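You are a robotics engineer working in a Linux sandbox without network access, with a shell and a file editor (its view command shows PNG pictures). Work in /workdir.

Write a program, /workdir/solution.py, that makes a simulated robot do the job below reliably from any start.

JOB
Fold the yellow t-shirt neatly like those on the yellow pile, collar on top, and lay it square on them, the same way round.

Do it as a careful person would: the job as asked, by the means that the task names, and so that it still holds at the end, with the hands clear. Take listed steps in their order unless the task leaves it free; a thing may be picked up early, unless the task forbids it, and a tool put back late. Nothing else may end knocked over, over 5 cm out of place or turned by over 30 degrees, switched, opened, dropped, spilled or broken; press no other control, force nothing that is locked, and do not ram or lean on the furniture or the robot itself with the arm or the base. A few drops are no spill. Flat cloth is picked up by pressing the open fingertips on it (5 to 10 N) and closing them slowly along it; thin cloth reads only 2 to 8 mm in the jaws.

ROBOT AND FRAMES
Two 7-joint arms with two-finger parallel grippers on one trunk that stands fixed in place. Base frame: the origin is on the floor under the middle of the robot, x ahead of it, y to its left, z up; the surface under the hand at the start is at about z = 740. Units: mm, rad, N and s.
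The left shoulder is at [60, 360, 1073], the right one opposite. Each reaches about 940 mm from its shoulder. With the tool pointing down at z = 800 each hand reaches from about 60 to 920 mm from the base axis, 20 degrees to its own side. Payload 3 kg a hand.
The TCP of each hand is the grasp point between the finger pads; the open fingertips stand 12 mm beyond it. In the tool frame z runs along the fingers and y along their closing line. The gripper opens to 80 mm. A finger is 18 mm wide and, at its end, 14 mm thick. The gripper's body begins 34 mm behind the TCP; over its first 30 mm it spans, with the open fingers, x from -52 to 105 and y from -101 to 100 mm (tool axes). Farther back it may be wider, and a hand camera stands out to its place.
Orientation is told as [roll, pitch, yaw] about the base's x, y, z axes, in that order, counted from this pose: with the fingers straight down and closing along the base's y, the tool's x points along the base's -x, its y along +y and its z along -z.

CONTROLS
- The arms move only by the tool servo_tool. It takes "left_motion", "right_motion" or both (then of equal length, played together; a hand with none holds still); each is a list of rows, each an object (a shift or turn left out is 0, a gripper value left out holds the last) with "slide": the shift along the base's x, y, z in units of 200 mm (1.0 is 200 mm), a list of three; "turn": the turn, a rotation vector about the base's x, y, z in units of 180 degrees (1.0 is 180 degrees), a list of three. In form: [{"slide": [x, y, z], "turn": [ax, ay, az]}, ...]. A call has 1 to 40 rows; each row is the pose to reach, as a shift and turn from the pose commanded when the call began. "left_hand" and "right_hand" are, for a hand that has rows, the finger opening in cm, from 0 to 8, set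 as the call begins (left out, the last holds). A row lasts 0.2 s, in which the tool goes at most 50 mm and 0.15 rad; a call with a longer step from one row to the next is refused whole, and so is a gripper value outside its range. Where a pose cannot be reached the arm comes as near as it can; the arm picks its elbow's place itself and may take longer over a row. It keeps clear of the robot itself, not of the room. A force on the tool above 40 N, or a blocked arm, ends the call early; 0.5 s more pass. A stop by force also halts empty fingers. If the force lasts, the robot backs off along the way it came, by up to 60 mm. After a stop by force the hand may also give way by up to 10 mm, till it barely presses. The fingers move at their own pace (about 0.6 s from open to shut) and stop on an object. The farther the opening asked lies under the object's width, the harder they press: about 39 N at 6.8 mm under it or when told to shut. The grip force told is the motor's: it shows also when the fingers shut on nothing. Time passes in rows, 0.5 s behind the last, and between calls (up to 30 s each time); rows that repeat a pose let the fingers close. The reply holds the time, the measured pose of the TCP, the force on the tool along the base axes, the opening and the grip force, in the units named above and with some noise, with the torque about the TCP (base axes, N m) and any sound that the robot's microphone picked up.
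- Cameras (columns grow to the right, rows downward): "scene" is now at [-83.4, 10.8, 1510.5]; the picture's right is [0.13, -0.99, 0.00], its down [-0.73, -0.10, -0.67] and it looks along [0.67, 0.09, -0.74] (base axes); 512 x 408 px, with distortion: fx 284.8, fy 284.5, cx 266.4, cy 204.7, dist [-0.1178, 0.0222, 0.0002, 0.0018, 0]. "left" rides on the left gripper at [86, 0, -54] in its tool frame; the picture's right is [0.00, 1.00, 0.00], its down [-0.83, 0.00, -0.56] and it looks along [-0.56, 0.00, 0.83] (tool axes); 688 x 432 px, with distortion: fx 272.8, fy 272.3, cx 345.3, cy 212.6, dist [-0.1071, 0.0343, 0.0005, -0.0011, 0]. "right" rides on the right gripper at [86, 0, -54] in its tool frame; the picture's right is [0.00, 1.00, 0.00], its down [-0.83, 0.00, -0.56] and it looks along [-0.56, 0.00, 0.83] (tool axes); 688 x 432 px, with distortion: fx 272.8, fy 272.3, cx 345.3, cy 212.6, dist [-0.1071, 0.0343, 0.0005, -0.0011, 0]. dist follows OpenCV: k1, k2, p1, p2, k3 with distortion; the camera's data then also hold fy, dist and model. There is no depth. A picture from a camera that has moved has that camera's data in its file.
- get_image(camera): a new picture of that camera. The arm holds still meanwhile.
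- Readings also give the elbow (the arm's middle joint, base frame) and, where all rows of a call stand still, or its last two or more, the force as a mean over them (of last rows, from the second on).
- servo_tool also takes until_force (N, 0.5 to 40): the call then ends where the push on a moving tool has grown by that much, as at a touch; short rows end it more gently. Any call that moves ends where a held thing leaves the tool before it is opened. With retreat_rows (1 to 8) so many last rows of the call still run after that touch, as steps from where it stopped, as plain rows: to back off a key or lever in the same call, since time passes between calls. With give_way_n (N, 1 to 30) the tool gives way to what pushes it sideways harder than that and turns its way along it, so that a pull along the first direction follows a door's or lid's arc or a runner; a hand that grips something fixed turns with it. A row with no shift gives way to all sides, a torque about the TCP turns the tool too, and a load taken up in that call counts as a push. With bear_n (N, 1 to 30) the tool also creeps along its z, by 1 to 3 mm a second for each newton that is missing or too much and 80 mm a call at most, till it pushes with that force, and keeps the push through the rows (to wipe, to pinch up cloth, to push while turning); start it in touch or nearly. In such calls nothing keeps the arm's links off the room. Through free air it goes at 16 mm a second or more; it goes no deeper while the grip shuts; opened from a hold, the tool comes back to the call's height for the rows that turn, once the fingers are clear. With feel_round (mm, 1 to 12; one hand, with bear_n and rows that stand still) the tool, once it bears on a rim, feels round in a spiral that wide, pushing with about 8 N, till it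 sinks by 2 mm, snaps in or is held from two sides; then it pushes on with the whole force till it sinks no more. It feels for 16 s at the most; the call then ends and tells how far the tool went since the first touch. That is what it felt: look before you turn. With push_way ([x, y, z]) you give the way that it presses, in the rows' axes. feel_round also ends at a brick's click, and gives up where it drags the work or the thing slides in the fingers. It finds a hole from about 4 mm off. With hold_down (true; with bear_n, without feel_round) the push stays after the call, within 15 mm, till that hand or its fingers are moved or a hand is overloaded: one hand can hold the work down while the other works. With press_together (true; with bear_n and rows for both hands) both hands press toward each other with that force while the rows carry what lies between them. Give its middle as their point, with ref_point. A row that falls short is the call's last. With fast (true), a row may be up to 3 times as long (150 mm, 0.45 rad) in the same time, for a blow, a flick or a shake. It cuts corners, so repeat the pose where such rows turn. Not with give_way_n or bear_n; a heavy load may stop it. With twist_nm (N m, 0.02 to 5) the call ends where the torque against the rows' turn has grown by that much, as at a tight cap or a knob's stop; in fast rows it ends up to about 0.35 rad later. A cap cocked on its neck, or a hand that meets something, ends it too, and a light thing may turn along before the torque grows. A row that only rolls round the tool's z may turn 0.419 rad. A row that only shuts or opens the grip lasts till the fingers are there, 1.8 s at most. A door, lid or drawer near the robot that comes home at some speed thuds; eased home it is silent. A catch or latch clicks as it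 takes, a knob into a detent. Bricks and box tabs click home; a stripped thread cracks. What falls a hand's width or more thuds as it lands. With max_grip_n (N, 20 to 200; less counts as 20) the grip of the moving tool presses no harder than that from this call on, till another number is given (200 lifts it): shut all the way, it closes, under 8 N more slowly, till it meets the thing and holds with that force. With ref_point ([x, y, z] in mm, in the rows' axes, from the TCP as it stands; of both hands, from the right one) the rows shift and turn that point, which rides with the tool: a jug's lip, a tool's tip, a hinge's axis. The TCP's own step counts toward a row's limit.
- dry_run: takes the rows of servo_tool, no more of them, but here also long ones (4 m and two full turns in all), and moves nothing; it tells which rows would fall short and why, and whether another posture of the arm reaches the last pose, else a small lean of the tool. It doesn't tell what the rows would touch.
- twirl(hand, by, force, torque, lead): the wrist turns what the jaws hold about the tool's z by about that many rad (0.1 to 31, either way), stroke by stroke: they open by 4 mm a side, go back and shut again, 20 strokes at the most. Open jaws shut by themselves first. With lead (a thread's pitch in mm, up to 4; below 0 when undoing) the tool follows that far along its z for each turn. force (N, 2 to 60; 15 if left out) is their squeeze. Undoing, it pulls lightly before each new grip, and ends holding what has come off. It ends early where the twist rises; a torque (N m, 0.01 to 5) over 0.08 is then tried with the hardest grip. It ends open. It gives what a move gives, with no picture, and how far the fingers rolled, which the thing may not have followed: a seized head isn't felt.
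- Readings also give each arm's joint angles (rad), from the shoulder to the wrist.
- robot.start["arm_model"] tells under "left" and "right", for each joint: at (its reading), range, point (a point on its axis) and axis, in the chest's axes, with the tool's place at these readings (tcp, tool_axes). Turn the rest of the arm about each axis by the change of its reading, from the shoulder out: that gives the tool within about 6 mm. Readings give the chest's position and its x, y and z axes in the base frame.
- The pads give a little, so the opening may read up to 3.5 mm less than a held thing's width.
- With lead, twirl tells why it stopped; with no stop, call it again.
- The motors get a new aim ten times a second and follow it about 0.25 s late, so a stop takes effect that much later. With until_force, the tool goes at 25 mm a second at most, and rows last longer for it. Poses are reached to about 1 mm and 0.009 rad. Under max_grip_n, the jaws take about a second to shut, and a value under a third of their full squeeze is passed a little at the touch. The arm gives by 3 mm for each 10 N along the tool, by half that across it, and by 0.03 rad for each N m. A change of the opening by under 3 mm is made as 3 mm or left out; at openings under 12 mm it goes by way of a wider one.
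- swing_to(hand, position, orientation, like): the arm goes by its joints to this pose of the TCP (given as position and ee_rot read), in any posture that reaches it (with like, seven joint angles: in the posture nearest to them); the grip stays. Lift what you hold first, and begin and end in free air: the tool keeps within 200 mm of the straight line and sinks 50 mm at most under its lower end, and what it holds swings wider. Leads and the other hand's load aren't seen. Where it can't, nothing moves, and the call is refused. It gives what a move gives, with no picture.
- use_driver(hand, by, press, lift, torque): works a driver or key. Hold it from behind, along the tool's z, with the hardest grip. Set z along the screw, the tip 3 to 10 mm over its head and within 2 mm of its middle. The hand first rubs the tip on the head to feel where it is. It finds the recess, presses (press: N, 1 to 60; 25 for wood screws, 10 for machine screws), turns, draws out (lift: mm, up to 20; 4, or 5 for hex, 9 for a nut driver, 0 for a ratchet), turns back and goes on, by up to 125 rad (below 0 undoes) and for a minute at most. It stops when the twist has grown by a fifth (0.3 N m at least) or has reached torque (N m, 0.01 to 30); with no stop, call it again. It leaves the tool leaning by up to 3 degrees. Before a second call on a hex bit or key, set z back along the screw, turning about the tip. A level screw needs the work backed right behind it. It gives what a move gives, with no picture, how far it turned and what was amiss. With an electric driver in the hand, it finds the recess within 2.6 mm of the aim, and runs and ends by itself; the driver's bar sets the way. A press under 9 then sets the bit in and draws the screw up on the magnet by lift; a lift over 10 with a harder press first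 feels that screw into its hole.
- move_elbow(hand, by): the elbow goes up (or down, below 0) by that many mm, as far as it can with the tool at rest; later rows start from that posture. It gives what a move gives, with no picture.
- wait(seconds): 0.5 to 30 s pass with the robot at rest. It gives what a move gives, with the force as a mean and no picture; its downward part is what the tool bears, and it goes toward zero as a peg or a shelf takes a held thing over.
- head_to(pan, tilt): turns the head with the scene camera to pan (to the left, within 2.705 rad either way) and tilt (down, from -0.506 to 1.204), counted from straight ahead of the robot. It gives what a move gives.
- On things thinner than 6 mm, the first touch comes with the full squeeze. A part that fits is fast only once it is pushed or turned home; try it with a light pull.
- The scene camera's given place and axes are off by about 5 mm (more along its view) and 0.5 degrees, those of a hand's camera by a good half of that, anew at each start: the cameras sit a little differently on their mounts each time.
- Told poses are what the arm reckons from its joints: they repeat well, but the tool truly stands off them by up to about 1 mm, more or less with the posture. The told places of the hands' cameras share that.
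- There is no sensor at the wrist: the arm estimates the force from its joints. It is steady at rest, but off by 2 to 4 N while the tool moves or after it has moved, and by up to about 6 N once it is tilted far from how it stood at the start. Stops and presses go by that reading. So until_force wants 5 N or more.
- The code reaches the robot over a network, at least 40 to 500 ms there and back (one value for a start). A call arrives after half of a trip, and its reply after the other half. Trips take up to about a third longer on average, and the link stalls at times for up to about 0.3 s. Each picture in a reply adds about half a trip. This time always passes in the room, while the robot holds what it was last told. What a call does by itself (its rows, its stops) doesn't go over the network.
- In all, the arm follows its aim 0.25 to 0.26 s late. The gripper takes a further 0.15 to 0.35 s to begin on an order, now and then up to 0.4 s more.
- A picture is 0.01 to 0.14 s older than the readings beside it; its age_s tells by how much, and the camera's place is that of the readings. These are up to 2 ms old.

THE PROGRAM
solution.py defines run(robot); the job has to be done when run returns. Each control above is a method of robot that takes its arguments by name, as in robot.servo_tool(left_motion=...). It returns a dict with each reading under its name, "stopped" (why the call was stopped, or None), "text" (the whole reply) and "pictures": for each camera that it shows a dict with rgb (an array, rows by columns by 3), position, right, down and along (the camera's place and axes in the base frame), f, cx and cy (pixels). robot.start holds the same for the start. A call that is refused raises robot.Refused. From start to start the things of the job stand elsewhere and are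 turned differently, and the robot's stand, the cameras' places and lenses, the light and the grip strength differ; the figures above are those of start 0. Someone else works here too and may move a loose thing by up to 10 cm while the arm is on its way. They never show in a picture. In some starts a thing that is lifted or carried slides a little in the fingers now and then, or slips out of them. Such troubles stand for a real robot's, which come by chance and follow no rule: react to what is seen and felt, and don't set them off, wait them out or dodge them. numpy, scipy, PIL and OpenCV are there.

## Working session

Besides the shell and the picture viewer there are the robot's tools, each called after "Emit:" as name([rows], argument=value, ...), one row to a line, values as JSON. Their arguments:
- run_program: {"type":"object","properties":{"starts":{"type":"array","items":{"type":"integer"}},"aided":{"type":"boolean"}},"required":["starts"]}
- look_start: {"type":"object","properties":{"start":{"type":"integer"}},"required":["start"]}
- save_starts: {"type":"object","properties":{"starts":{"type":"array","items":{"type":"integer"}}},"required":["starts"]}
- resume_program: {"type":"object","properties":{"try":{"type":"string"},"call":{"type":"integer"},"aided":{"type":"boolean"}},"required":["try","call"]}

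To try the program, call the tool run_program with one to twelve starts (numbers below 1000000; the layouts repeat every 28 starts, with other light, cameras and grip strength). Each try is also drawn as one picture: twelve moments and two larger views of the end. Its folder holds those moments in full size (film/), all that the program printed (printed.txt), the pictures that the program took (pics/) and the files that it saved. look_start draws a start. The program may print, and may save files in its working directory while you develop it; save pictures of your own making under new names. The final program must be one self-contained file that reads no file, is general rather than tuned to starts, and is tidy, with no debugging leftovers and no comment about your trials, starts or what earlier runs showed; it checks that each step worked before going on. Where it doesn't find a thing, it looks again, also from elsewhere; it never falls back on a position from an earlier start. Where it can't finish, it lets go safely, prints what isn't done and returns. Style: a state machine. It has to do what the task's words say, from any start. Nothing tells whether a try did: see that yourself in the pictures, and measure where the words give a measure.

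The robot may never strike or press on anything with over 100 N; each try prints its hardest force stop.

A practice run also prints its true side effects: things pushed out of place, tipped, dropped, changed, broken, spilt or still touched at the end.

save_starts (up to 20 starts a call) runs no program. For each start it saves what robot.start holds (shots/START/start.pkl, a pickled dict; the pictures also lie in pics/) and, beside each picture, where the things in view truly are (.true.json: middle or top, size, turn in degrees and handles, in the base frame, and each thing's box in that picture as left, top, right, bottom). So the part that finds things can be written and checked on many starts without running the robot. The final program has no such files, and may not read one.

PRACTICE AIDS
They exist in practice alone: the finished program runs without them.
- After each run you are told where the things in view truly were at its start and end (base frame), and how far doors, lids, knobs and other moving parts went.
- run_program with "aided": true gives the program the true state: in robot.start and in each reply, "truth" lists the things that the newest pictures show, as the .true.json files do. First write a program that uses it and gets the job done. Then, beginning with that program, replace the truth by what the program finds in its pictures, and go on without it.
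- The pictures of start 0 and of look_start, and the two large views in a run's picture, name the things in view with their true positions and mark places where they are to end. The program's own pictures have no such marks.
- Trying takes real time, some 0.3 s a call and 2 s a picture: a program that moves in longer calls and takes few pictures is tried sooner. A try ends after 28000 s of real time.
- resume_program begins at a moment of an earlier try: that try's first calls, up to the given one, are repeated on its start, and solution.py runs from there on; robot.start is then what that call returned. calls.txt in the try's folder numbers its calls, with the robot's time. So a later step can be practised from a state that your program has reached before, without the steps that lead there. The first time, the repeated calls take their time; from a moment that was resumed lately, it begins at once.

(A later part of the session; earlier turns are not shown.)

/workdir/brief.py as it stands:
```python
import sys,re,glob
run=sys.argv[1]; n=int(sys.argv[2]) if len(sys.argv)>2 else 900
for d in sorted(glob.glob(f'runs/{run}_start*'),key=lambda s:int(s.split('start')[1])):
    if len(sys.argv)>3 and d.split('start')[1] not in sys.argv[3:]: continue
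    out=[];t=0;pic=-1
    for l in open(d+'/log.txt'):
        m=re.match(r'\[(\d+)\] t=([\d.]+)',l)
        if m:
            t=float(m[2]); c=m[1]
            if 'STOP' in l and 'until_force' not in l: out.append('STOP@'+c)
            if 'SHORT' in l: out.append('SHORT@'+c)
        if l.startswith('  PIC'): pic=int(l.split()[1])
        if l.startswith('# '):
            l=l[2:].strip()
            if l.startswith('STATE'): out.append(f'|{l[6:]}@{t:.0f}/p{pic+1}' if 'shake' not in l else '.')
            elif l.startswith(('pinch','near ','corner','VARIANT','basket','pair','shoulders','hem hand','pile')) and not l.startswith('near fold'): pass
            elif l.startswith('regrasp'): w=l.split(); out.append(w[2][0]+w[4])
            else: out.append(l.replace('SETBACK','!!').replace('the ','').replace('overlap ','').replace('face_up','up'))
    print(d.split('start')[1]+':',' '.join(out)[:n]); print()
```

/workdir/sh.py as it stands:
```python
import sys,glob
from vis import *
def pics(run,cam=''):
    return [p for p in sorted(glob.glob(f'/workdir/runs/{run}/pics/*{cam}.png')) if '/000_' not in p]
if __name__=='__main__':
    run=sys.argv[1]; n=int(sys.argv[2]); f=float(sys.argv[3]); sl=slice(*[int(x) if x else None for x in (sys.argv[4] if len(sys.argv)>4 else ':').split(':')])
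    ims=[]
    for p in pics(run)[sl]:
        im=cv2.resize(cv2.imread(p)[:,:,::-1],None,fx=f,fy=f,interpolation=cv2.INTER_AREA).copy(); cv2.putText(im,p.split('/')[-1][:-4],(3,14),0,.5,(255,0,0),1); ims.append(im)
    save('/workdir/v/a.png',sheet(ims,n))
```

```bash
cd /workdir && python brief.py 014 2200 3 7 11 13 14 16
```

```text
3: |survey@0/p0 |pick_up@6/p3 . r221 . |make_room@35/p6 . l452 STOP@35 !! cloth slipped out of right hand |recover@66/p11 . . r428 . . l459 . r413 . l424 |find_corner@140/p29 span 256 -> 338 |inspect@176/p32 inspect 1344 up 0 Spread(542,161 a-85.2 ov0.92 top29 hem [-147.   35.] [141.  14.] cuff [-218.  272.] [187. 353.] area 123) |take_shoulders@179/p33 span 280 -> 335 |inspect@204/p34 inspect 1404 up 1 Spread(785,-69 a172.5 ov0.93 top34 hem [-138.   14.] [120.  33.] cuff [-226.  328.] [141. 349.] area 124) |take_hem@208/p35 span 249 -> 304 |inspect@236/p36 inspect 1557 up 1 Spread(649,123 a-103.4 ov0.96 top13 hem [-145.    4.] [121.  27.] cuff [-192.  333.] [177. 337.] area 130) |take_hem@243/p37 span 244 -> 311 |inspect@284/p38 inspect 1488 up 0 Spread(661,154 a-92.3 ov0.92 top20 hem [-146.   43.] [150.  28.] cuff [-180.  327.] [220. 307.] area 122) collar tips [[-60.0, 407.0], [22.0, 403.0]] |fold_side@291/p39 side 1 [[150.0, 21.0], [233.0, 297.0]] [77. 92.] lean left 0 lean right 0 edges [132, 134, 171, 127, 84, 98, 101, 99] |fold_side@329/p41 first fold at hem 89 at 320 101 side -1 [[-131.0, 46.0], [-160.0, 333.0]] [71. 88.] lean left 0 lean right 0 edges [82, 100, 101, 97, 72, 90, 93, 89] strip Block(667,-53 a-89.6 192x388 out13 fill0.95)

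7: |survey@0/p0 |pick_up@5/p3 . r237 . |make_room@33/p6 . l419 . r436 |find_corner@74/p14 span 268 -> 339 |inspect@111/p17 inspect 1364 up 1 Spread(516,-225 a72.6 ov0.88 top45 hem [-139.   -6.] [115.  13.] cuff [-203.  302.] [219. 296.] area 123) |take_shoulders@115/p18 SHORT@62 !! a hand fell short of its goal |recover@122/p18 |inspect@131/p19 inspect 1244 up 1 Spread(519,-226 a73.0 ov0.88 top45 hem [-139.   -4.] [114.  13.] cuff [-203.  305.] [220. 296.] area 123) |take_shoulders@133/p20 span 288 -> 362 |inspect@159/p21 inspect 1580 up 0 Spread(772,-29 a-178.0 ov0.95 top3 hem [-144.   26.] [151.   4.] cuff [-189.  337.] [213. 322.] area 141) |take_hem@164/p22 span 286 -> 336 |inspect@190/p23 inspect 1575 up 0 Spread(566,151 a-90.5 ov0.95 top12 hem [-124.   20.] [150.   2.] cuff [-185.  344.] [180. 333.] area 131) collar tips [[-66.0, 410.0], [37.0, 411.0]] |fold_side@196/p24 side 1 [[146.0, -5.0], [189.0, 326.0]] [77. 92.] lean left 32 lean right 32 edges [139, 151, 181, 163, 89, 97, 97, 95] |fold_side@229/p26 first fold at hem 92 at 320 97 side -1 [[-125.0, 25.0], [-169.0, 351.0]] [71. 90.] lean left 35 lean right 35 edges [91, 103, 101, 99, 83, 89, 87, 85] strip Block(576,-50 a-87.8 190x422 out12 fill0.97) |fold_in_half@263/p28 SHORT@118 !! a hand fell short of its goal |recover@267/p28 |inspect@273/p29 inspect 818 up 0 Spread(278,-97 a9.3 ov0.49 top18 hem [-216.  252.] [179. 203.] cuff [-188.  388.] [196. 355.] area 78) |take_shoulders@274/p30 span 286 -> 320 |inspect@297/p31 inspect 1237 up 1 Spread(511,149 a-86.6 ov0.89 top23 hem [-141.   12.] [102.   6.] cuff [-208.  318.] [106. 397.] area 118) |take_hem@300/p32 span 221 -> 300 |inspect@339/p33 inspect 1473 up 0 Spread(584,147 a-104.4 ov0.93 top14 hem [-129.   16.] [131.  23.] cuff [-179.  332.] [151. 353.] area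 118) collar tips [[-63.0, 403.0], [73.0, 388.0]] |fold_side@345/p34 side 1 [[130.0, 24.0], [146.0, 354.0]] [77. 92.] lean left 32 lean right 32 edges [139, 148, 200, 121, 96, 110, 117, 118]

11: |survey@0/p0 |pick_up@5/p3 . r252 . |make_room@32/p6 . l423 . r411 . l421 |find_corner@91/p17 span 231 -> 326 |inspect@126/p20 inspect 1322 up 0 Spread(392,-50 a-6.3 ov0.94 top14 hem [-119.   14.] [147.  21.] cuff [-169.  329.] [151. 361.] area 121) |take_shoulders@129/p21 span 224 -> 272 |inspect@157/p22 inspect 1332 up 1 Spread(792,-55 a169.3 ov0.86 top38 hem [-144.   26.] [91. 74.] cuff [-205.  328.] [112. 330.] area 110) |take_hem@161/p23 span 228 -> 286 |inspect@190/p24 inspect 1174 up 1 Spread(635,161 a-101.0 ov0.81 top27 hem [-147.   39.] [140.  61.] cuff [-137.  333.] [158. 294.] area 101) |take_shoulders@197/p25 span 179 -> 244 |inspect@237/p26 inspect 1208 up 0 Spread(726,87 a-144.5 ov0.83 top82 hem [-131.   13.] [130.  49.] cuff [-198.  289.] [152. 259.] area 107) |pick_corner@240/p27 . l474 . r453 . l402 . r417 |find_corner@308/p39 span 190 -> 290 |inspect@345/p42 inspect 1095 up 0 Spread(350,-144 a14.5 ov0.73 top39 hem [-154.   63.] [64. 39.] cuff [-145.  279.] [119. 366.] area 90) |take_shoulders@348/p43 span 181 -> 322

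13: |survey@0/p0 |pick_up@6/p3 . r232 . |make_room@33/p6 . l381 . . r396 . l378 |find_corner@109/p20 span 191 -> 277 |inspect@148/p23 inspect 951 up 0 Spread(366,77 a-30.9 ov0.56 top12 hem [ 8. 77.] [192. 167.] cuff [-142.  380.] [129. 364.] area 78) |take_shoulders@151/p24 span 253 -> 369 |inspect@176/p25 inspect 1229 up 1 Spread(762,-69 a-176.2 ov0.88 top59 hem [-139.   13.] [140.  15.] cuff [-154.  328.] [218. 319.] area 117) |take_hem@181/p26 span 268 -> 321 |inspect@210/p27 inspect 1569 up 1 Spread(590,130 a-100.2 ov0.96 top0 hem [-147.    2.] [140.   8.] cuff [-218.  319.] [182. 340.] area 138) |take_hem@218/p28 span 262 -> 325 |inspect@260/p29 inspect 1578 up 0 Spread(604,143 a-98.0 ov0.94 top3 hem [-140.    8.] [144.  -4.] cuff [-230.  319.] [228. 311.] area 147) collar tips [[-48.0, 420.0], [56.0, 416.0]] |fold_side@267/p30 side 1 [[142.0, -3.0], [225.0, 313.0]] [77. 92.] lean left 32 lean right 32 edges [150, 152, 240, 152, 85, 91, 93, 94] |fold_side@304/p32 first fold at hem 86 at 320 92 side -1 [[-130.0, 5.0], [-228.0, 311.0]] [73. 92.] lean left 35 lean right 35 edges [95, 102, 105, 102, 73, 79, 82, 82] strip Block(586,-48 a-98.1 182x429 out5 fill0.97) |fold_in_half@340/p34 lean right 0 packet Block(571,-145 a-100.8 184x228 out2 fill0.96) collar half 230

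14: |survey@0/p0 |pick_up@6/p3 . r208 . |make_room@38/p6 . . . l423 . r455 |find_corner@107/p20 STOP@61 !! cloth slipped out of left hand |recover@112/p20 . l449 . . . . . r433 |find_corner@190/p38 span 192 -> 263 |inspect@230/p41 inspect 1151 up 1 Spread(368,-144 a29.4 ov0.72 top18 hem [-148.  126.] [135. 172.] cuff [-130.  347.] [159. 369.] area 102) |take_shoulders@233/p42 span 248 -> 369 |inspect@261/p43 inspect 1200 up 0 Spread(560,-242 a93.3 ov0.89 top35 hem [-142.   11.] [130.  44.] cuff [-116.  387.] [173. 260.] area 116) |take_hem@265/p44 span 272 -> 329 |inspect@298/p45 inspect 1211 up 0 Spread(652,120 a-100.1 ov0.85 top44 hem [-145.   14.] [139.  14.] cuff [-104.  340.] [ 95. 348.] area 105) |pick_corner@306/p46 SHORT@159 . l413 . r421

16: |survey@0/p0 |pick_up@6/p3 . r332 . |make_room@30/p6 . l433 . r489 |find_corner@72/p14 SHORT@51 !! a hand fell short of its goal |recover@90/p16 . STOP@56 !! a move was stopped: stopped in row 11 (left hand): arm was blocked (forearm on something outside); commanded pose is now measured one |recover@99/p16 STOP@57 STOP@58 !! a move was stopped: stopped in row 1 (left hand): arm was blocked (forearm on something outside); commanded pose is now measured one |recover@102/p16 . l441 . r419 . l450 |find_corner@146/p25 SHORT@96 !! a hand fell short of its goal |recover@166/p27 . STOP@101 !! a move was stopped: stopped in row 11 (left hand): arm was blocked (forearm on something outside); commanded pose is now measured one
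```

```bash
cd /workdir && show(){ grep -E "^\[($2)\]" runs/014_start$1/log.txt | sed -E 's/real=[0-9]+ //' | cut -c1-520; echo; }; show 3 '3[0-6]'; show 14 '5[7-9]|6[0-2]|159'; show 7 '6[0-3]|11[6-9]'; show 16 '4[7-9]|5[0-6]|9[4-6]'; grep -E "pinch|corner" runs/014_start16/log.txt runs/014_start7/log.txt | head -30
```

```text
[30] t=58.4  left_hand=8.0 L(528,44,1040) g80.0 F(-2,2,-4) R(590,-190,1450) g1.2 F(-0,-1,1) E (134,328,1390) (108,-355,1396) Q 0.20,-0.01,0.20,2.42,1.91,0.95,-2.43 -0.08,-0.11,0.11,1.46,0.84,1.49,-1.21
[31] t=58.4 get_image camera=left L(528,44,1040) g80.0 F(-2,2,-4) R(590,-190,1450) g1.2 F(-0,-1,1) E (134,328,1390) (108,-355,1396) Q 0.20,-0.01,0.20,2.42,1.91,0.95,-2.43 -0.08,-0.11,0.11,1.46,0.84,1.49,-1.21
[32] t=58.4 get_image camera=scene L(528,44,1040) g80.0 F(-2,2,-4) R(590,-190,1450) g1.2 F(-0,-1,1) E (134,328,1390) (108,-355,1396) Q 0.20,-0.01,0.20,2.42,1.91,0.95,-2.43 -0.08,-0.11,0.11,1.46,0.84,1.49,-1.21
[33] t=61.1   L(587,-192,995) g80.0 F(-1,3,-3) R(590,-190,1450) g1.2 F(1,-2,0) E (257,230,1298) (108,-355,1396) Q 0.47,0.56,0.33,1.73,2.08,0.56,-2.50 -0.08,-0.11,0.11,1.46,0.84,1.49,-1.21
[34] t=63.4  left_hand=0.0 L(587,-192,995) g2.5 F(-1,3,-2) R(590,-190,1450) g1.2 F(0,-2,-0) E (257,230,1298) (108,-355,1396) Q 0.47,0.56,0.33,1.73,2.09,0.56,-2.50 -0.08,-0.11,0.11,1.46,0.84,1.49,-1.21
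[35] t=65.9   L(590,102,1291) g2.5 F(-1,2,-3) R(590,-249,1305) g0.0 F(1,-2,0) E (88,347,1398) (76,-357,1399) Q 0.19,-0.16,0.09,1.89,0.79,1.08,-1.29 -0.10,-0.21,0.06,1.87,0.80,1.35,-1.49 STOP stopped in row 9 (right hand): the held thing left the tool; the commanded pose is now the measured one
[36] t=66.8   L(590,101,1303) g2.5 F(-2,1,-4) R(590,-250,1317) g0.0 F(0,-1,0) E (89,347,1398) (78,-357,1399) Q 0.19,-0.16,0.09,1.86,0.78,1.10,-1.28 -0.10,-0.20,0.06,1.84,0.80,1.37,-1.46

[57] t=101.7 get_image camera=scene L(560,-20,1450) g1.6 F(1,-0,-4) R(498,-254,1020) g80.0 F(0,-0,4) E (125,323,1391) (105,-370,1396) Q 0.34,-0.02,0.16,1.41,0.65,1.16,-0.89 -0.10,-0.11,-0.07,2.61,1.49,1.30,-2.48
[58] t=104.8   L(560,-21,1450) g1.6 F(2,0,-5) R(592,-53,996) g80.0 F(-1,2,1) E (125,323,1391) (206,-322,1363) Q 0.34,-0.02,0.16,1.41,0.65,1.16,-0.89 0.16,0.23,0.17,2.24,1.86,0.98,-2.48
[59] t=106.7  right_hand=0.0 L(560,-21,1450) g1.6 F(2,0,-5) R(592,-54,996) g1.5 F(-1,1,1) E (125,323,1391) (206,-322,1363) Q 0.34,-0.02,0.16,1.41,0.65,1.16,-0.89 0.16,0.23,0.17,2.24,1.86,0.98,-2.48
[60] t=110.3   L(690,159,1080) g0.9 F(2,-0,-2) R(690,-259,1080) g1.5 F(0,-0,-0) E (190,322,1370) (175,-347,1378) Q 0.24,0.17,0.07,1.94,-0.01,0.68,-1.08 -0.01,0.11,0.17,2.02,-0.04,0.66,-1.22
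[61] t=111.7   L(660,159,1028) g0.0 F(1,0,-3) R(660,-259,1029) g1.5 F(1,-1,0) E (202,318,1364) (186,-346,1374) Q 0.24,0.21,0.08,1.95,-0.02,0.81,-1.12 -0.01,0.14,0.18,2.05,-0.05,0.78,-1.26 STOP stopped in row 3 (left hand): the held thing left the tool; the commanded pose is now the measured one
[62] t=112.7   L(660,159,1040) g0.0 F(1,-1,-3) R(660,-260,1040) g1.5 F(0,0,2) E (198,319,1366) (182,-346,1376) Q 0.24,0.20,0.09,1.94,-0.02,0.84,-1.12 -0.01,0.13,0.18,2.04,-0.04,0.81,-1.26
[159] t=323.1   L(581,270,1130) g79.5 F(1,-1,-2) R(511,131,1125) g3.3 F(-2,-2,2) E (109,342,1395) (201,-274,1355) Q -0.14,-0.10,0.30,2.03,0.04,1.21,-0.20 0.22,0.31,0.69,1.64,-0.22,1.11,-2.73 SHORT time: 323.1 left_position: [580.6, 269.8, 1130.3] left_ee_rot: [-0.003, -0.002, -0.347] left_wrist_force: [1.2, -1.4, -2.5] left_ft_torque: [0.13, 0.01, -0.09] left_finger_gap: 79.5 left_grasp_force: 0.1 left_joint angles: [-0.141, -0.101, 0.3, 2.028, 0.035, 1.21, -0.202] left_elbow: [108.9, 342.1, 

[60] t=114.6  right_hand=8.0 left_hand=8.0 L(580,271,1131) g79.4 F(-0,0,-1) R(560,-50,1142) g79.7 F(-1,2,2) E (109,345,1396) (167,-264,1366) Q -0.06,-0.10,0.22,2.03,0.03,1.21,-0.20 1.06,0.22,-0.59,1.62,0.20,1.50,0.43
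[61] t=114.6 get_image camera=right L(580,271,1131) g79.4 F(-0,0,-1) R(560,-50,1142) g79.7 F(-1,2,2) E (109,345,1396) (167,-264,1366) Q -0.06,-0.10,0.22,2.03,0.03,1.21,-0.20 1.06,0.22,-0.59,1.62,0.20,1.50,0.43
[62] t=122.2  left_hand=3.8 right_hand=3.8 L(473,131,839) g37.7 F(1,1,2) R(761,82,831) g38.2 F(-1,0,1) E (205,312,1362) (312,-163,1137) Q 0.14,0.24,0.33,2.51,-0.23,0.39,0.38 0.70,1.12,-0.16,1.02,-0.32,0.76,-1.98 SHORT time: 122.2 left_position: [473.3, 131.2, 839.1] left_ee_rot: [0.004, -0.031, -0.299] left_wrist_force: [1.4, 1.0, 1.7] left_ft_torque: [-0.12, 0.05, 0.04] left_finger_gap: 37.7 left_grasp_force: 0.1 left_joint angles: [0.145, 0.237, 0.332, 2.508, -0.225, 0.387, 0.375] left_elbow: [204.9, 311.8, 136
[63] t=123.0   L(473,131,851) g37.7 F(2,1,-1) R(761,81,842) g38.2 F(-1,-0,-0) E (194,314,1367) (311,-164,1144) Q 0.13,0.20,0.35,2.51,-0.19,0.41,0.35 0.70,1.10,-0.16,1.03,-0.33,0.77,-1.98
[116] t=263.2  right_hand=8.0 left_hand=8.0 L(580,270,1130) g80.0 F(1,0,1) R(521,-54,1092) g80.0 F(-1,-1,0) E (110,349,1396) (116,-232,1368) Q 0.09,-0.10,0.07,2.03,0.01,1.21,-0.18 1.77,0.31,-1.33,1.86,0.38,1.38,0.32
[117] t=263.2 get_image camera=right L(580,270,1130) g80.0 F(1,0,1) R(521,-54,1092) g80.0 F(-1,-1,0) E (110,349,1396) (116,-232,1368) Q 0.09,-0.10,0.07,2.03,0.01,1.21,-0.18 1.77,0.31,-1.33,1.86,0.38,1.38,0.32
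[118] t=266.7  right_hand=5.6 L(580,270,1130) g80.0 F(1,-0,-0) R(566,128,921) g56.0 F(-1,1,0) E (110,349,1396) (181,-118,1256) Q 0.09,-0.10,0.07,2.03,0.01,1.21,-0.18 1.31,0.77,-0.70,1.52,0.55,1.06,-1.04 SHORT time: 266.7 left_position: [580.2, 270.0, 1129.8] left_ee_rot: [-0.002, -0.002, -0.347] left_wrist_force: [0.9, -0.4, -0.1] left_ft_torque: [0.02, -0.12, -0.01] left_finger_gap: 80.0 left_grasp_force: 0.1 left_joint angles: [0.094, -0.098, 0.073, 2.03, 0.009, 1.208, -0.182] left_elbow: [110.1, 349.2
[119] t=267.5   L(580,270,1142) g80.0 F(-0,2,-2) R(566,128,932) g56.0 F(-0,0,0) E (109,349,1396) (179,-121,1261) Q 0.09,-0.10,0.07,2.00,0.01,1.24,-0.18 1.31,0.75,-0.70,1.52,0.53,1.08,-1.04

[47] t=80.3 get_image camera=scene L(494,175,796) g1.8 F(-0,0,0) R(494,-275,795) g2.4 F(2,1,-1) E (235,299,1342) (231,-336,1350) Q 0.30,0.35,0.07,2.53,-0.14,0.16,-0.97 0.12,0.30,0.05,2.63,-0.13,0.11,-1.19
[48] t=83.2  left_hand=6.0 L(494,175,905) g60.2 F(-0,-1,-1) R(494,-275,795) g2.4 F(1,1,-1) E (144,326,1387) (231,-336,1350) Q 0.24,0.03,0.17,2.57,-0.01,0.44,-1.06 0.12,0.30,0.05,2.63,-0.13,0.11,-1.19
[49] t=85.2  left_hand=8.0 L(624,6,1072) g80.1 F(-0,0,-1) R(494,-275,795) g2.4 F(1,0,-0) E (254,252,1313) (231,-336,1350) Q 0.43,0.50,0.20,1.35,-0.16,1.47,-0.40 0.12,0.30,0.05,2.63,-0.13,0.11,-1.19
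[50] t=85.2 get_image camera=left L(624,6,1072) g80.1 F(-0,0,-1) R(494,-275,795) g2.4 F(1,0,-0) E (254,252,1313) (231,-336,1350) Q 0.43,0.50,0.20,1.35,-0.16,1.47,-0.40 0.12,0.30,0.05,2.63,-0.13,0.11,-1.19
[51] t=89.8  left_hand=3.6 L(745,-200,870) g36.4 F(-0,-1,-0) R(494,-275,795) g2.4 F(1,1,-0) E (307,148,1050) (231,-336,1350) Q 0.65,1.40,0.25,0.48,-0.58,0.87,-1.89 0.12,0.30,0.05,2.63,-0.13,0.11,-1.19 SHORT time: 89.8 left_position: [745.1, -200.0, 869.7] left_ee_rot: [0.284, 0.424, -2.758] left_wrist_force: [-0.2, -1.2, -0.3] left_ft_torque: [-0.1, -0.2, 0.0] left_finger_gap: 36.4 left_grasp_force: 0.0 left_joint angles: [0.648, 1.395, 0.25, 0.476, -0.585, 0.867, -1.892] left_elbow: [306.9, 148.2, 105
[52] t=90.7 move_elbow hand=left by=2.411734142682862 L(745,-200,870) g36.4 F(-0,-1,-0) R(494,-274,795) g2.4 F(1,1,-0) E (307,147,1049) (231,-336,1350) Q 0.65,1.40,0.25,0.47,-0.58,0.87,-1.89 0.12,0.30,0.05,2.63,-0.13,0.11,-1.19
[53] t=91.7   L(745,-200,882) g36.4 F(-0,-1,1) R(494,-276,806) g2.4 F(1,2,0) E (310,150,1070) (221,-338,1356) Q 0.64,1.33,0.23,0.56,-0.58,0.85,-1.87 0.10,0.27,0.07,2.64,-0.12,0.14,-1.20
[54] t=94.5  left_hand=6.0 L(745,-201,1001) g60.2 F(0,-1,0) R(493,-275,1000) g2.4 F(1,2,0) E (321,195,1179) (38,-350,1399) Q 0.46,1.00,0.40,0.98,-0.50,0.59,-1.91 0.07,-0.32,0.14,2.69,0.09,0.53,-1.35
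[55] t=95.8 head_to pan=-0.1 tilt=0.5 L(745,-201,1000) g60.2 F(0,-1,0) R(494,-275,1000) g2.4 F(1,2,0) E (321,195,1179) (38,-350,1399) Q 0.46,1.00,0.40,0.98,-0.50,0.59,-1.91 0.07,-0.32,0.14,2.69,0.09,0.52,-1.35
[56] t=99.3  left_hand=8.0 L(599,-23,1113) g80.1 F(0,0,-0) R(558,-216,1301) g2.4 F(1,0,-3) E (261,449,1315) (42,-373,1399) Q -0.80,0.68,1.51,2.22,0.15,0.00,-1.60 0.23,-0.32,-0.10,1.97,0.54,1.22,-1.37 STOP stopped in row 11 (left hand): the arm was blocked (forearm on something outside); the commanded pose is now the measured one
[94] t=161.1  left_hand=8.0 L(624,6,1072) g79.8 F(-1,-0,-1) R(494,-257,795) g1.8 F(0,-0,-2) E (254,255,1314) (227,-311,1349) Q 0.41,0.49,0.22,1.36,-0.18,1.46,-0.39 0.30,0.31,-0.05,2.62,0.14,0.12,-1.36
[95] t=161.1 get_image camera=left L(624,6,1072) g79.8 F(-1,-0,-1) R(494,-257,795) g1.8 F(0,-0,-2) E (254,255,1314) (227,-311,1349) Q 0.41,0.49,0.22,1.36,-0.18,1.46,-0.39 0.30,0.31,-0.05,2.62,0.14,0.12,-1.36
[96] t=165.7  left_hand=3.6 L(739,-157,843) g35.7 F(1,-1,-1) R(494,-256,795) g1.8 F(0,0,-2) E (304,145,1040) (227,-311,1349) Q 0.67,1.42,0.19,0.43,-0.66,1.09,-1.79 0.31,0.31,-0.05,2.62,0.14,0.12,-1.35 SHORT time: 165.7 left_position: [739.0, -157.4, 842.8] left_ee_rot: [0.07, 0.466, -2.707] left_wrist_force: [0.7, -1.4, -0.8] left_ft_torque: [0.0, -0.14, 0.29] left_finger_gap: 35.7 left_grasp_force: 0.1 left_joint angles: [0.674, 1.421, 0.194, 0.433, -0.656, 1.089, -1.794] left_elbow: [304.0, 145.1, 10

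runs/014_start16/log.txt:  PIC 0 right [{"name": "yellow t-shirt", "centre": [704.0, 103.0, 778.0], "corners": [[814.0, 106.0, 771.0], [673.0, 196.0, 762.0], [582.0, 102.0, 747.0], [692.0, 21.0, 757.0]], "top_z": 847.0, "own_corners": [[685.0, 71.0, 746.0], [685.0, 130.0, 746.0], [661.0, 186.0, 746.0], [752.0, 67.0, 746.0]], "lies_open": 0.18, "neck": [707.0, 147.0, 792.0]}]
runs/014_start16/log.txt:  PIC 1 right [{"name": "yellow t-shirt", "centre": [704.0, 103.0, 778.0], "corners": [[814.0, 106.0, 771.0], [673.0, 196.0, 762.0], [582.0, 102.0, 747.0], [692.0, 21.0, 757.0]], "top_z": 847.0, "own_corners": [[685.0, 71.0, 746.0], [685.0, 130.0, 746.0], [661.0, 186.0, 746.0], [752.0, 67.0, 746.0]], "lies_open": 0.18, "neck": [707.0, 147.0, 792.0]}, {"name": "folded yellow t-shirt", "centre": [723.0, -667.0, 771.0], "size": [189.0, 229.0, 21.0], "yaw": -70.0, "tilt": 0, "foot_top_z": [761.0, 782.0]}, {"name": "folded yellow t-shirt", "centre": [726.0, -673.0, 750.0], "size": [189.0, 229.0, 21.0], "yaw": -73.0, "tilt": 0, "foot_top_z": [738.0, 762.0]}, {"name": "felt basket", "centre": [696.0, 112.0, 770.0], "size": [190.0, 260.0, 60.0], "yaw": -81.0, "tilt": 0, "foot_top_z": [740.0, 800.0]}]
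runs/014_start16/log.txt:  PIC 2 left [{"name": "yellow t-shirt", "centre": [704.0, 103.0, 778.0], "corners": [[814.0, 106.0, 771.0], [673.0, 196.0, 762.0], [582.0, 102.0, 747.0], [692.0, 21.0, 757.0]], "top_z": 847.0, "own_corners": [[685.0, 71.0, 746.0], [685.0, 130.0, 746.0], [661.0, 186.0, 746.0], [752.0, 67.0, 746.0]], "lies_open": 0.18, "neck": [707.0, 147.0, 792.0]}, {"name": "folded yellow t-shirt", "centre": [723.0, -667.0, 771.0], "size": [189.0, 229.0, 21.0], "yaw": -70.0, "tilt": 0, "foot_top_z": [761.0, 782.0]}, {"name": "folded yellow t-shirt", "centre": [726.0, -673.0, 750.0], "size": [189.0, 229.0, 21.0], "yaw": -73.0, "tilt": 0, "foot_top_z": [738.0, 762.0]}, {"name": "felt basket", "centre": [696.0, 112.0, 770.0], "size": [190.0, 260.0, 60.0], "yaw": -81.0, "tilt": 0, "foot_top_z": [740.0, 800.0]}]
runs/014_start16/log.txt:  PIC 3 scene [{"name": "yellow t-shirt", "centre": [573.0, -47.0, 1318.0], "corners": [[650.0, -96.0, 1239.0], [585.0, 23.0, 1165.0], [546.0, 32.0, 1416.0], [536.0, -116.0, 1164.0]], "top_z": 1480.0, "own_corners": [[529.0, -76.0, 1096.0], [624.0, -59.0, 1172.0], [587.0, -6.0, 1336.0], [642.0, -55.0, 1236.0]], "lies_open": 0.11, "neck": [576.0, -36.0, 1450.0]}]
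runs/014_start16/log.txt:  PIC 4 right [{"name": "yellow t-shirt", "centre": [571.0, -48.0, 1318.0], "corners": [[649.0, -49.0, 1257.0], [546.0, 32.0, 1416.0], [510.0, -101.0, 1155.0], [634.0, -105.0, 1238.0]], "top_z": 1480.0, "own_corners": [[522.0, -83.0, 1097.0], [621.0, -58.0, 1172.0], [585.0, -7.0, 1336.0], [640.0, -55.0, 1235.0]], "lies_open": 0.11, "neck": [576.0, -35.0, 1450.0]}]
runs/014_start16/log.txt:  PIC 5 scene [{"name": "yellow t-shirt", "centre": [571.0, -48.0, 1318.0], "corners": [[650.0, -49.0, 1257.0], [545.0, 32.0, 1416.0], [511.0, -99.0, 1155.0], [635.0, -104.0, 1238.0]], "top_z": 1480.0, "own_corners": [[524.0, -81.0, 1097.0], [622.0, -58.0, 1172.0], [585.0, -7.0, 1336.0], [641.0, -54.0, 1235.0]], "lies_open": 0.11, "neck": [575.0, -35.0, 1450.0]}]
runs/014_start16/log.txt:  PIC 6 left [{"name": "yellow t-shirt", "centre": [598.0, -166.0, 1222.0], "corners": [[682.0, -163.0, 1150.0], [575.0, -77.0, 1038.0], [529.0, -215.0, 999.0], [628.0, -249.0, 1201.0]], "top_z": 1473.0, "own_corners": [[590.0, -215.0, 1428.0], [565.0, -223.0, 1203.0], [541.0, -205.0, 994.0], [631.0, -240.0, 1189.0]], "lies_open": 0.11, "neck": [625.0, -135.0, 1077.0]}, {"name": "felt basket", "centre": [696.0, 112.0, 770.0], "size": [190.0, 260.0, 60.0], "yaw": -81.0, "tilt": 0, "foot_top_z": [740.0, 800.0]}]
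runs/014_start16/log.txt:  PIC 7 left [{"name": "yellow t-shirt", "centre": [598.0, -168.0, 1222.0], "corners": [[682.0, -165.0, 1150.0], [582.0, -81.0, 1037.0], [526.0, -219.0, 1001.0], [627.0, -250.0, 1201.0]], "top_z": 1473.0, "own_corners": [[590.0, -215.0, 1428.0], [565.0, -223.0, 1203.0], [538.0, -209.0, 995.0], [630.0, -241.0, 1189.0]], "lies_open": 0.12, "neck": [629.0, -139.0, 1077.0]}, {"name": "felt basket", "centre": [695.0, 368.0, 770.0], "size": [190.0, 260.0, 60.0], "yaw": -90.0, "tilt": 0, "foot_top_z": [740.0, 800.0]}]
runs/014_start16/log.txt:  PIC 8 scene [{"name": "yellow t-shirt", "centre": [598.0, -168.0, 1222.0], "corners": [[682.0, -165.0, 1150.0], [582.0, -81.0, 1037.0], [525.0, -219.0, 1001.0], [627.0, -250.0, 1201.0]], "top_z": 1473.0, "own_corners": [[590.0, -215.0, 1428.0], [565.0, -223.0, 1203.0], [537.0, -210.0, 995.0], [630.0, -240.0, 1189.0]], "lies_open": 0.12, "neck": [628.0, -139.0, 1077.0]}]
runs/014_start16/log.txt:  PIC 9 left [{"name": "yellow t-shirt", "centre": [598.0, -168.0, 1222.0], "corners": [[683.0, -165.0, 1151.0], [582.0, -81.0, 1037.0], [526.0, -219.0, 1001.0], [627.0, -250.0, 1201.0]], "top_z": 1473.0, "own_corners": [[590.0, -215.0, 1428.0], [565.0, -223.0, 1204.0], [539.0, -210.0, 995.0], [631.0, -240.0, 1189.0]], "lies_open": 0.12, "neck": [630.0, -139.0, 1078.0]}]
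runs/014_start16/log.txt:  PIC 10 scene [{"name": "yellow t-shirt", "centre": [598.0, -168.0, 1222.0], "corners": [[682.0, -165.0, 1150.0], [582.0, -82.0, 1037.0], [525.0, -219.0, 1001.0], [627.0, -251.0, 1202.0]], "top_z": 1473.0, "own_corners": [[590.0, -215.0, 1428.0], [565.0, -224.0, 1204.0], [537.0, -210.0, 995.0], [631.0, -241.0, 1189.0]], "lies_open": 0.12, "neck": [628.0, -139.0, 1077.0]}]
runs/014_start16/log.txt:  PIC 11 scene [{"name": "yellow t-shirt", "centre": [564.0, -38.0, 1175.0], "corners": [[635.0, 14.0, 1287.0], [512.0, -11.0, 1094.0], [490.0, -70.0, 1076.0], [624.0, -91.0, 1033.0]], "top_z": 1452.0, "own_corners": [[531.0, -54.0, 939.0], [539.0, -5.0, 1095.0], [551.0, -23.0, 1424.0], [563.0, -7.0, 993.0]], "lies_open": 0.11, "neck": [625.0, 0.0, 1234.0]}]
runs/014_start16/log.txt:  PIC 12 right [{"name": "yellow t-shirt", "centre": [567.0, -38.0, 1175.0], "corners": [[632.0, -86.0, 1034.0], [632.0, 20.0, 1287.0], [513.0, -15.0, 1094.0], [496.0, -76.0, 1075.0]], "top_z": 1453.0, "own_corners": [[539.0, -57.0, 939.0], [539.0, -7.0, 1095.0], [553.0, -21.0, 1425.0], [564.0, -7.0, 993.0]], "lies_open": 0.11, "neck": [623.0, 4.0, 1235.0]}]
runs/014_start16/log.txt:  PIC 13 scene [{"name": "yellow t-shirt", "centre": [567.0, -37.0, 1175.0], "corners": [[632.0, -86.0, 1034.0], [635.0, 16.0, 1181.0], [514.0, -12.0, 1093.0], [502.0, -80.0, 1070.0]], "top_z": 1452.0, "own_corners": [[537.0, -56.0, 938.0], [540.0, -6.0, 1095.0], [552.0, -22.0, 1425.0], [565.0, -6.0, 993.0]], "lies_open": 0.11, "neck": [624.0, 4.0, 1235.0]}]
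runs/014_start16/log.txt:# STATE find_corner
runs/014_start16/log.txt:  PIC 14 scene [{"name": "yellow t-shirt", "centre": [602.0, -67.0, 751.0], "corners": [[773.0, -207.0, 749.0], [677.0, 107.0, 743.0], [494.0, 177.0, 773.0], [495.0, -299.0, 776.0]], "top_z": 815.0, "own_corners": [[494.0, -293.0, 779.0], [688.0, -117.0, 741.0], [505.0, 178.0, 762.0], [774.0, -194.0, 741.0]], "lies_open": 0.58, "neck": [701.0, 55.0, 744.0]}, {"name": "felt basket", "centre": [695.0, 368.0, 770.0], "size": [190.0, 260.0, 60.0], "yaw": -90.0, "tilt": 0, "foot_top_z": [740.0, 800.0]}]
runs/014_start16/log.txt:  PIC 15 left [{"name": "yellow t-shirt", "centre": [602.0, -67.0, 750.0], "corners": [[773.0, -207.0, 749.0], [682.0, 107.0, 742.0], [490.0, 173.0, 762.0], [495.0, -298.0, 777.0]], "top_z": 815.0, "own_corners": [[493.0, -292.0, 780.0], [688.0, -117.0, 741.0], [501.0, 175.0, 752.0], [774.0, -194.0, 741.0]], "lies_open": 0.58, "neck": [705.0, 55.0, 742.0]}]
runs/014_start16/log.txt:# corner [ 776. -180.] spot [ 746. -200.]
runs/014_start16/log.txt:# pinch left [ 746. -200.] cost 0 yaw -161 pitch 30 end -161
runs/014_start16/log.txt:  PIC 16 scene [{"name": "yellow t-shirt", "centre": [599.0, -164.0, 1214.0], "corners": [[674.0, -198.0, 1154.0], [573.0, -80.0, 1000.0], [527.0, -179.0, 1178.0], [592.0, -235.0, 1201.0]], "top_z": 1468.0, "own_corners": [[590.0, -191.0, 1426.0], [600.0, -225.0, 1195.0], [574.0, -101.0, 992.0], [592.0, -215.0, 1171.0]], "lies_open": 0.1, "neck": [615.0, -171.0, 1065.0]}]
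runs/014_start16/log.txt:  PIC 17 left [{"name": "yellow t-shirt", "centre": [600.0, -163.0, 1214.0], "corners": [[676.0, -197.0, 1154.0], [573.0, -78.0, 1001.0], [528.0, -179.0, 1178.0], [593.0, -234.0, 1201.0]], "top_z": 1469.0, "own_corners": [[590.0, -191.0, 1427.0], [602.0, -223.0, 1195.0], [575.0, -99.0, 992.0], [594.0, -213.0, 1170.0]], "lies_open": 0.11, "neck": [617.0, -169.0, 1065.0]}]
runs/014_start16/log.txt:  PIC 18 scene [{"name": "yellow t-shirt", "centre": [600.0, -163.0, 1214.0], "corners": [[676.0, -196.0, 1154.0], [572.0, -77.0, 1002.0], [529.0, -179.0, 1178.0], [594.0, -234.0, 1201.0]], "top_z": 1469.0, "own_corners": [[590.0, -191.0, 1426.0], [602.0, -224.0, 1195.0], [574.0, -98.0, 992.0], [594.0, -214.0, 1171.0]], "lies_open": 0.1, "neck": [617.0, -169.0, 1065.0]}]
runs/014_start16/log.txt:  PIC 19 scene [{"name": "yellow t-shirt", "centre": [563.0, -35.0, 1244.0], "corners": [[627.0, 29.0, 1262.0], [543.0, 34.0, 1168.0], [501.0, -46.0, 1129.0], [600.0, -90.0, 1050.0]], "top_z": 1476.0, "own_corners": [[568.0, -62.0, 1003.0], [554.0, 30.0, 1167.0], [549.0, 5.0, 1438.0], [547.0, -10.0, 1063.0]], "lies_open": 0.09, "neck": [623.0, 7.0, 1312.0]}]
runs/014_start16/log.txt:  PIC 20 right [{"name": "yellow t-shirt", "centre": [561.0, -41.0, 1243.0], "corners": [[622.0, -80.0, 1077.0], [627.0, 21.0, 1259.0], [534.0, 17.0, 1162.0], [498.0, -55.0, 1130.0]], "top_z": 1476.0, "own_corners": [[559.0, -75.0, 1004.0], [556.0, 20.0, 1165.0], [549.0, 6.0, 1438.0], [545.0, -21.0, 1062.0]], "lies_open": 0.09, "neck": [622.0, 3.0, 1309.0]}]
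runs/014_start16/log.txt:  PIC 21 scene [{"name": "yellow t-shirt", "centre": [559.0, -43.0, 1243.0], "corners": [[606.0, -97.0, 1065.0], [622.0, 23.0, 1258.0], [527.0, 16.0, 1163.0], [495.0, -59.0, 1130.0]], "top_z": 1476.0, "own_corners": [[555.0, -83.0, 1004.0], [548.0, 19.0, 1164.0], [549.0, 6.0, 1438.0], [540.0, -26.0, 1062.0]], "lies_open": 0.1, "neck": [619.0, 4.0, 1309.0]}]
runs/014_start16/log.txt:  PIC 22 scene [{"name": "yellow t-shirt", "centre": [602.0, -172.0, 1210.0], "corners": [[664.0, -148.0, 1000.0], [584.0, -107.0, 1143.0], [520.0, -165.0, 1183.0], [635.0, -266.0, 1144.0]], "top_z": 1472.0, "own_corners": [[581.0, -198.0, 1439.0], [588.0, -208.0, 1199.0], [621.0, -140.0, 984.0], [589.0, -201.0, 1157.0]], "lies_open": 0.11, "neck": [600.0, -178.0, 1053.0]}]
runs/014_start16/log.txt:  PIC 23 left [{"name": "yellow t-shirt", "centre": [601.0, -173.0, 1210.0], "corners": [[664.0, -150.0, 999.0], [587.0, -106.0, 1143.0], [522.0, -163.0, 1183.0], [629.0, -267.0, 1144.0]], "top_z": 1471.0, "own_corners": [[581.0, -198.0, 1439.0], [587.0, -210.0, 1199.0], [623.0, -135.0, 984.0], [585.0, -202.0, 1157.0]], "lies_open": 0.11, "neck": [596.0, -179.0, 1053.0]}]
runs/014_start16/log.txt:  PIC 24 scene [{"name": "yellow t-shirt", "centre": [601.0, -173.0, 1210.0], "corners": [[663.0, -152.0, 999.0], [587.0, -106.0, 1143.0], [521.0, -162.0, 1183.0], [631.0, -267.0, 1144.0]], "top_z": 1471.0, "own_corners": [[581.0, -198.0, 1439.0], [586.0, -210.0, 1199.0], [621.0, -138.0, 984.0], [586.0, -202.0, 1157.0]], "lies_open": 0.11, "neck": [596.0, -179.0, 1053.0]}]
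runs/014_start16/log.txt:# STATE find_corner
runs/014_start16/log.txt:  PIC 25 scene [{"name": "yellow t-shirt", "centre": [596.0, -50.0, 756.0], "corners": [[771.0, -162.0, 747.0], [718.0, 65.0, 742.0], [470.0, 145.0, 761.0], [491.0, -277.0, 792.0]], "top_z": 815.0, "own_corners": [[486.0, -270.0, 797.0], [666.0, -90.0, 742.0], [470.0, 145.0, 761.0], [765.0, -149.0, 741.0]], "lies_open": 0.49, "neck": [668.0, 90.0, 751.0]}, {"name": "felt basket", "centre": [695.0, 368.0, 770.0], "size": [190.0, 260.0, 60.0], "yaw": -90.0, "tilt": 0, "foot_top_z": [740.0, 800.0]}]
```

```bash
cd /workdir && python seq.py 014 6 11:19-26 11:42 14:40-45 3:32-38 13:23
```

```text
(no output)
```

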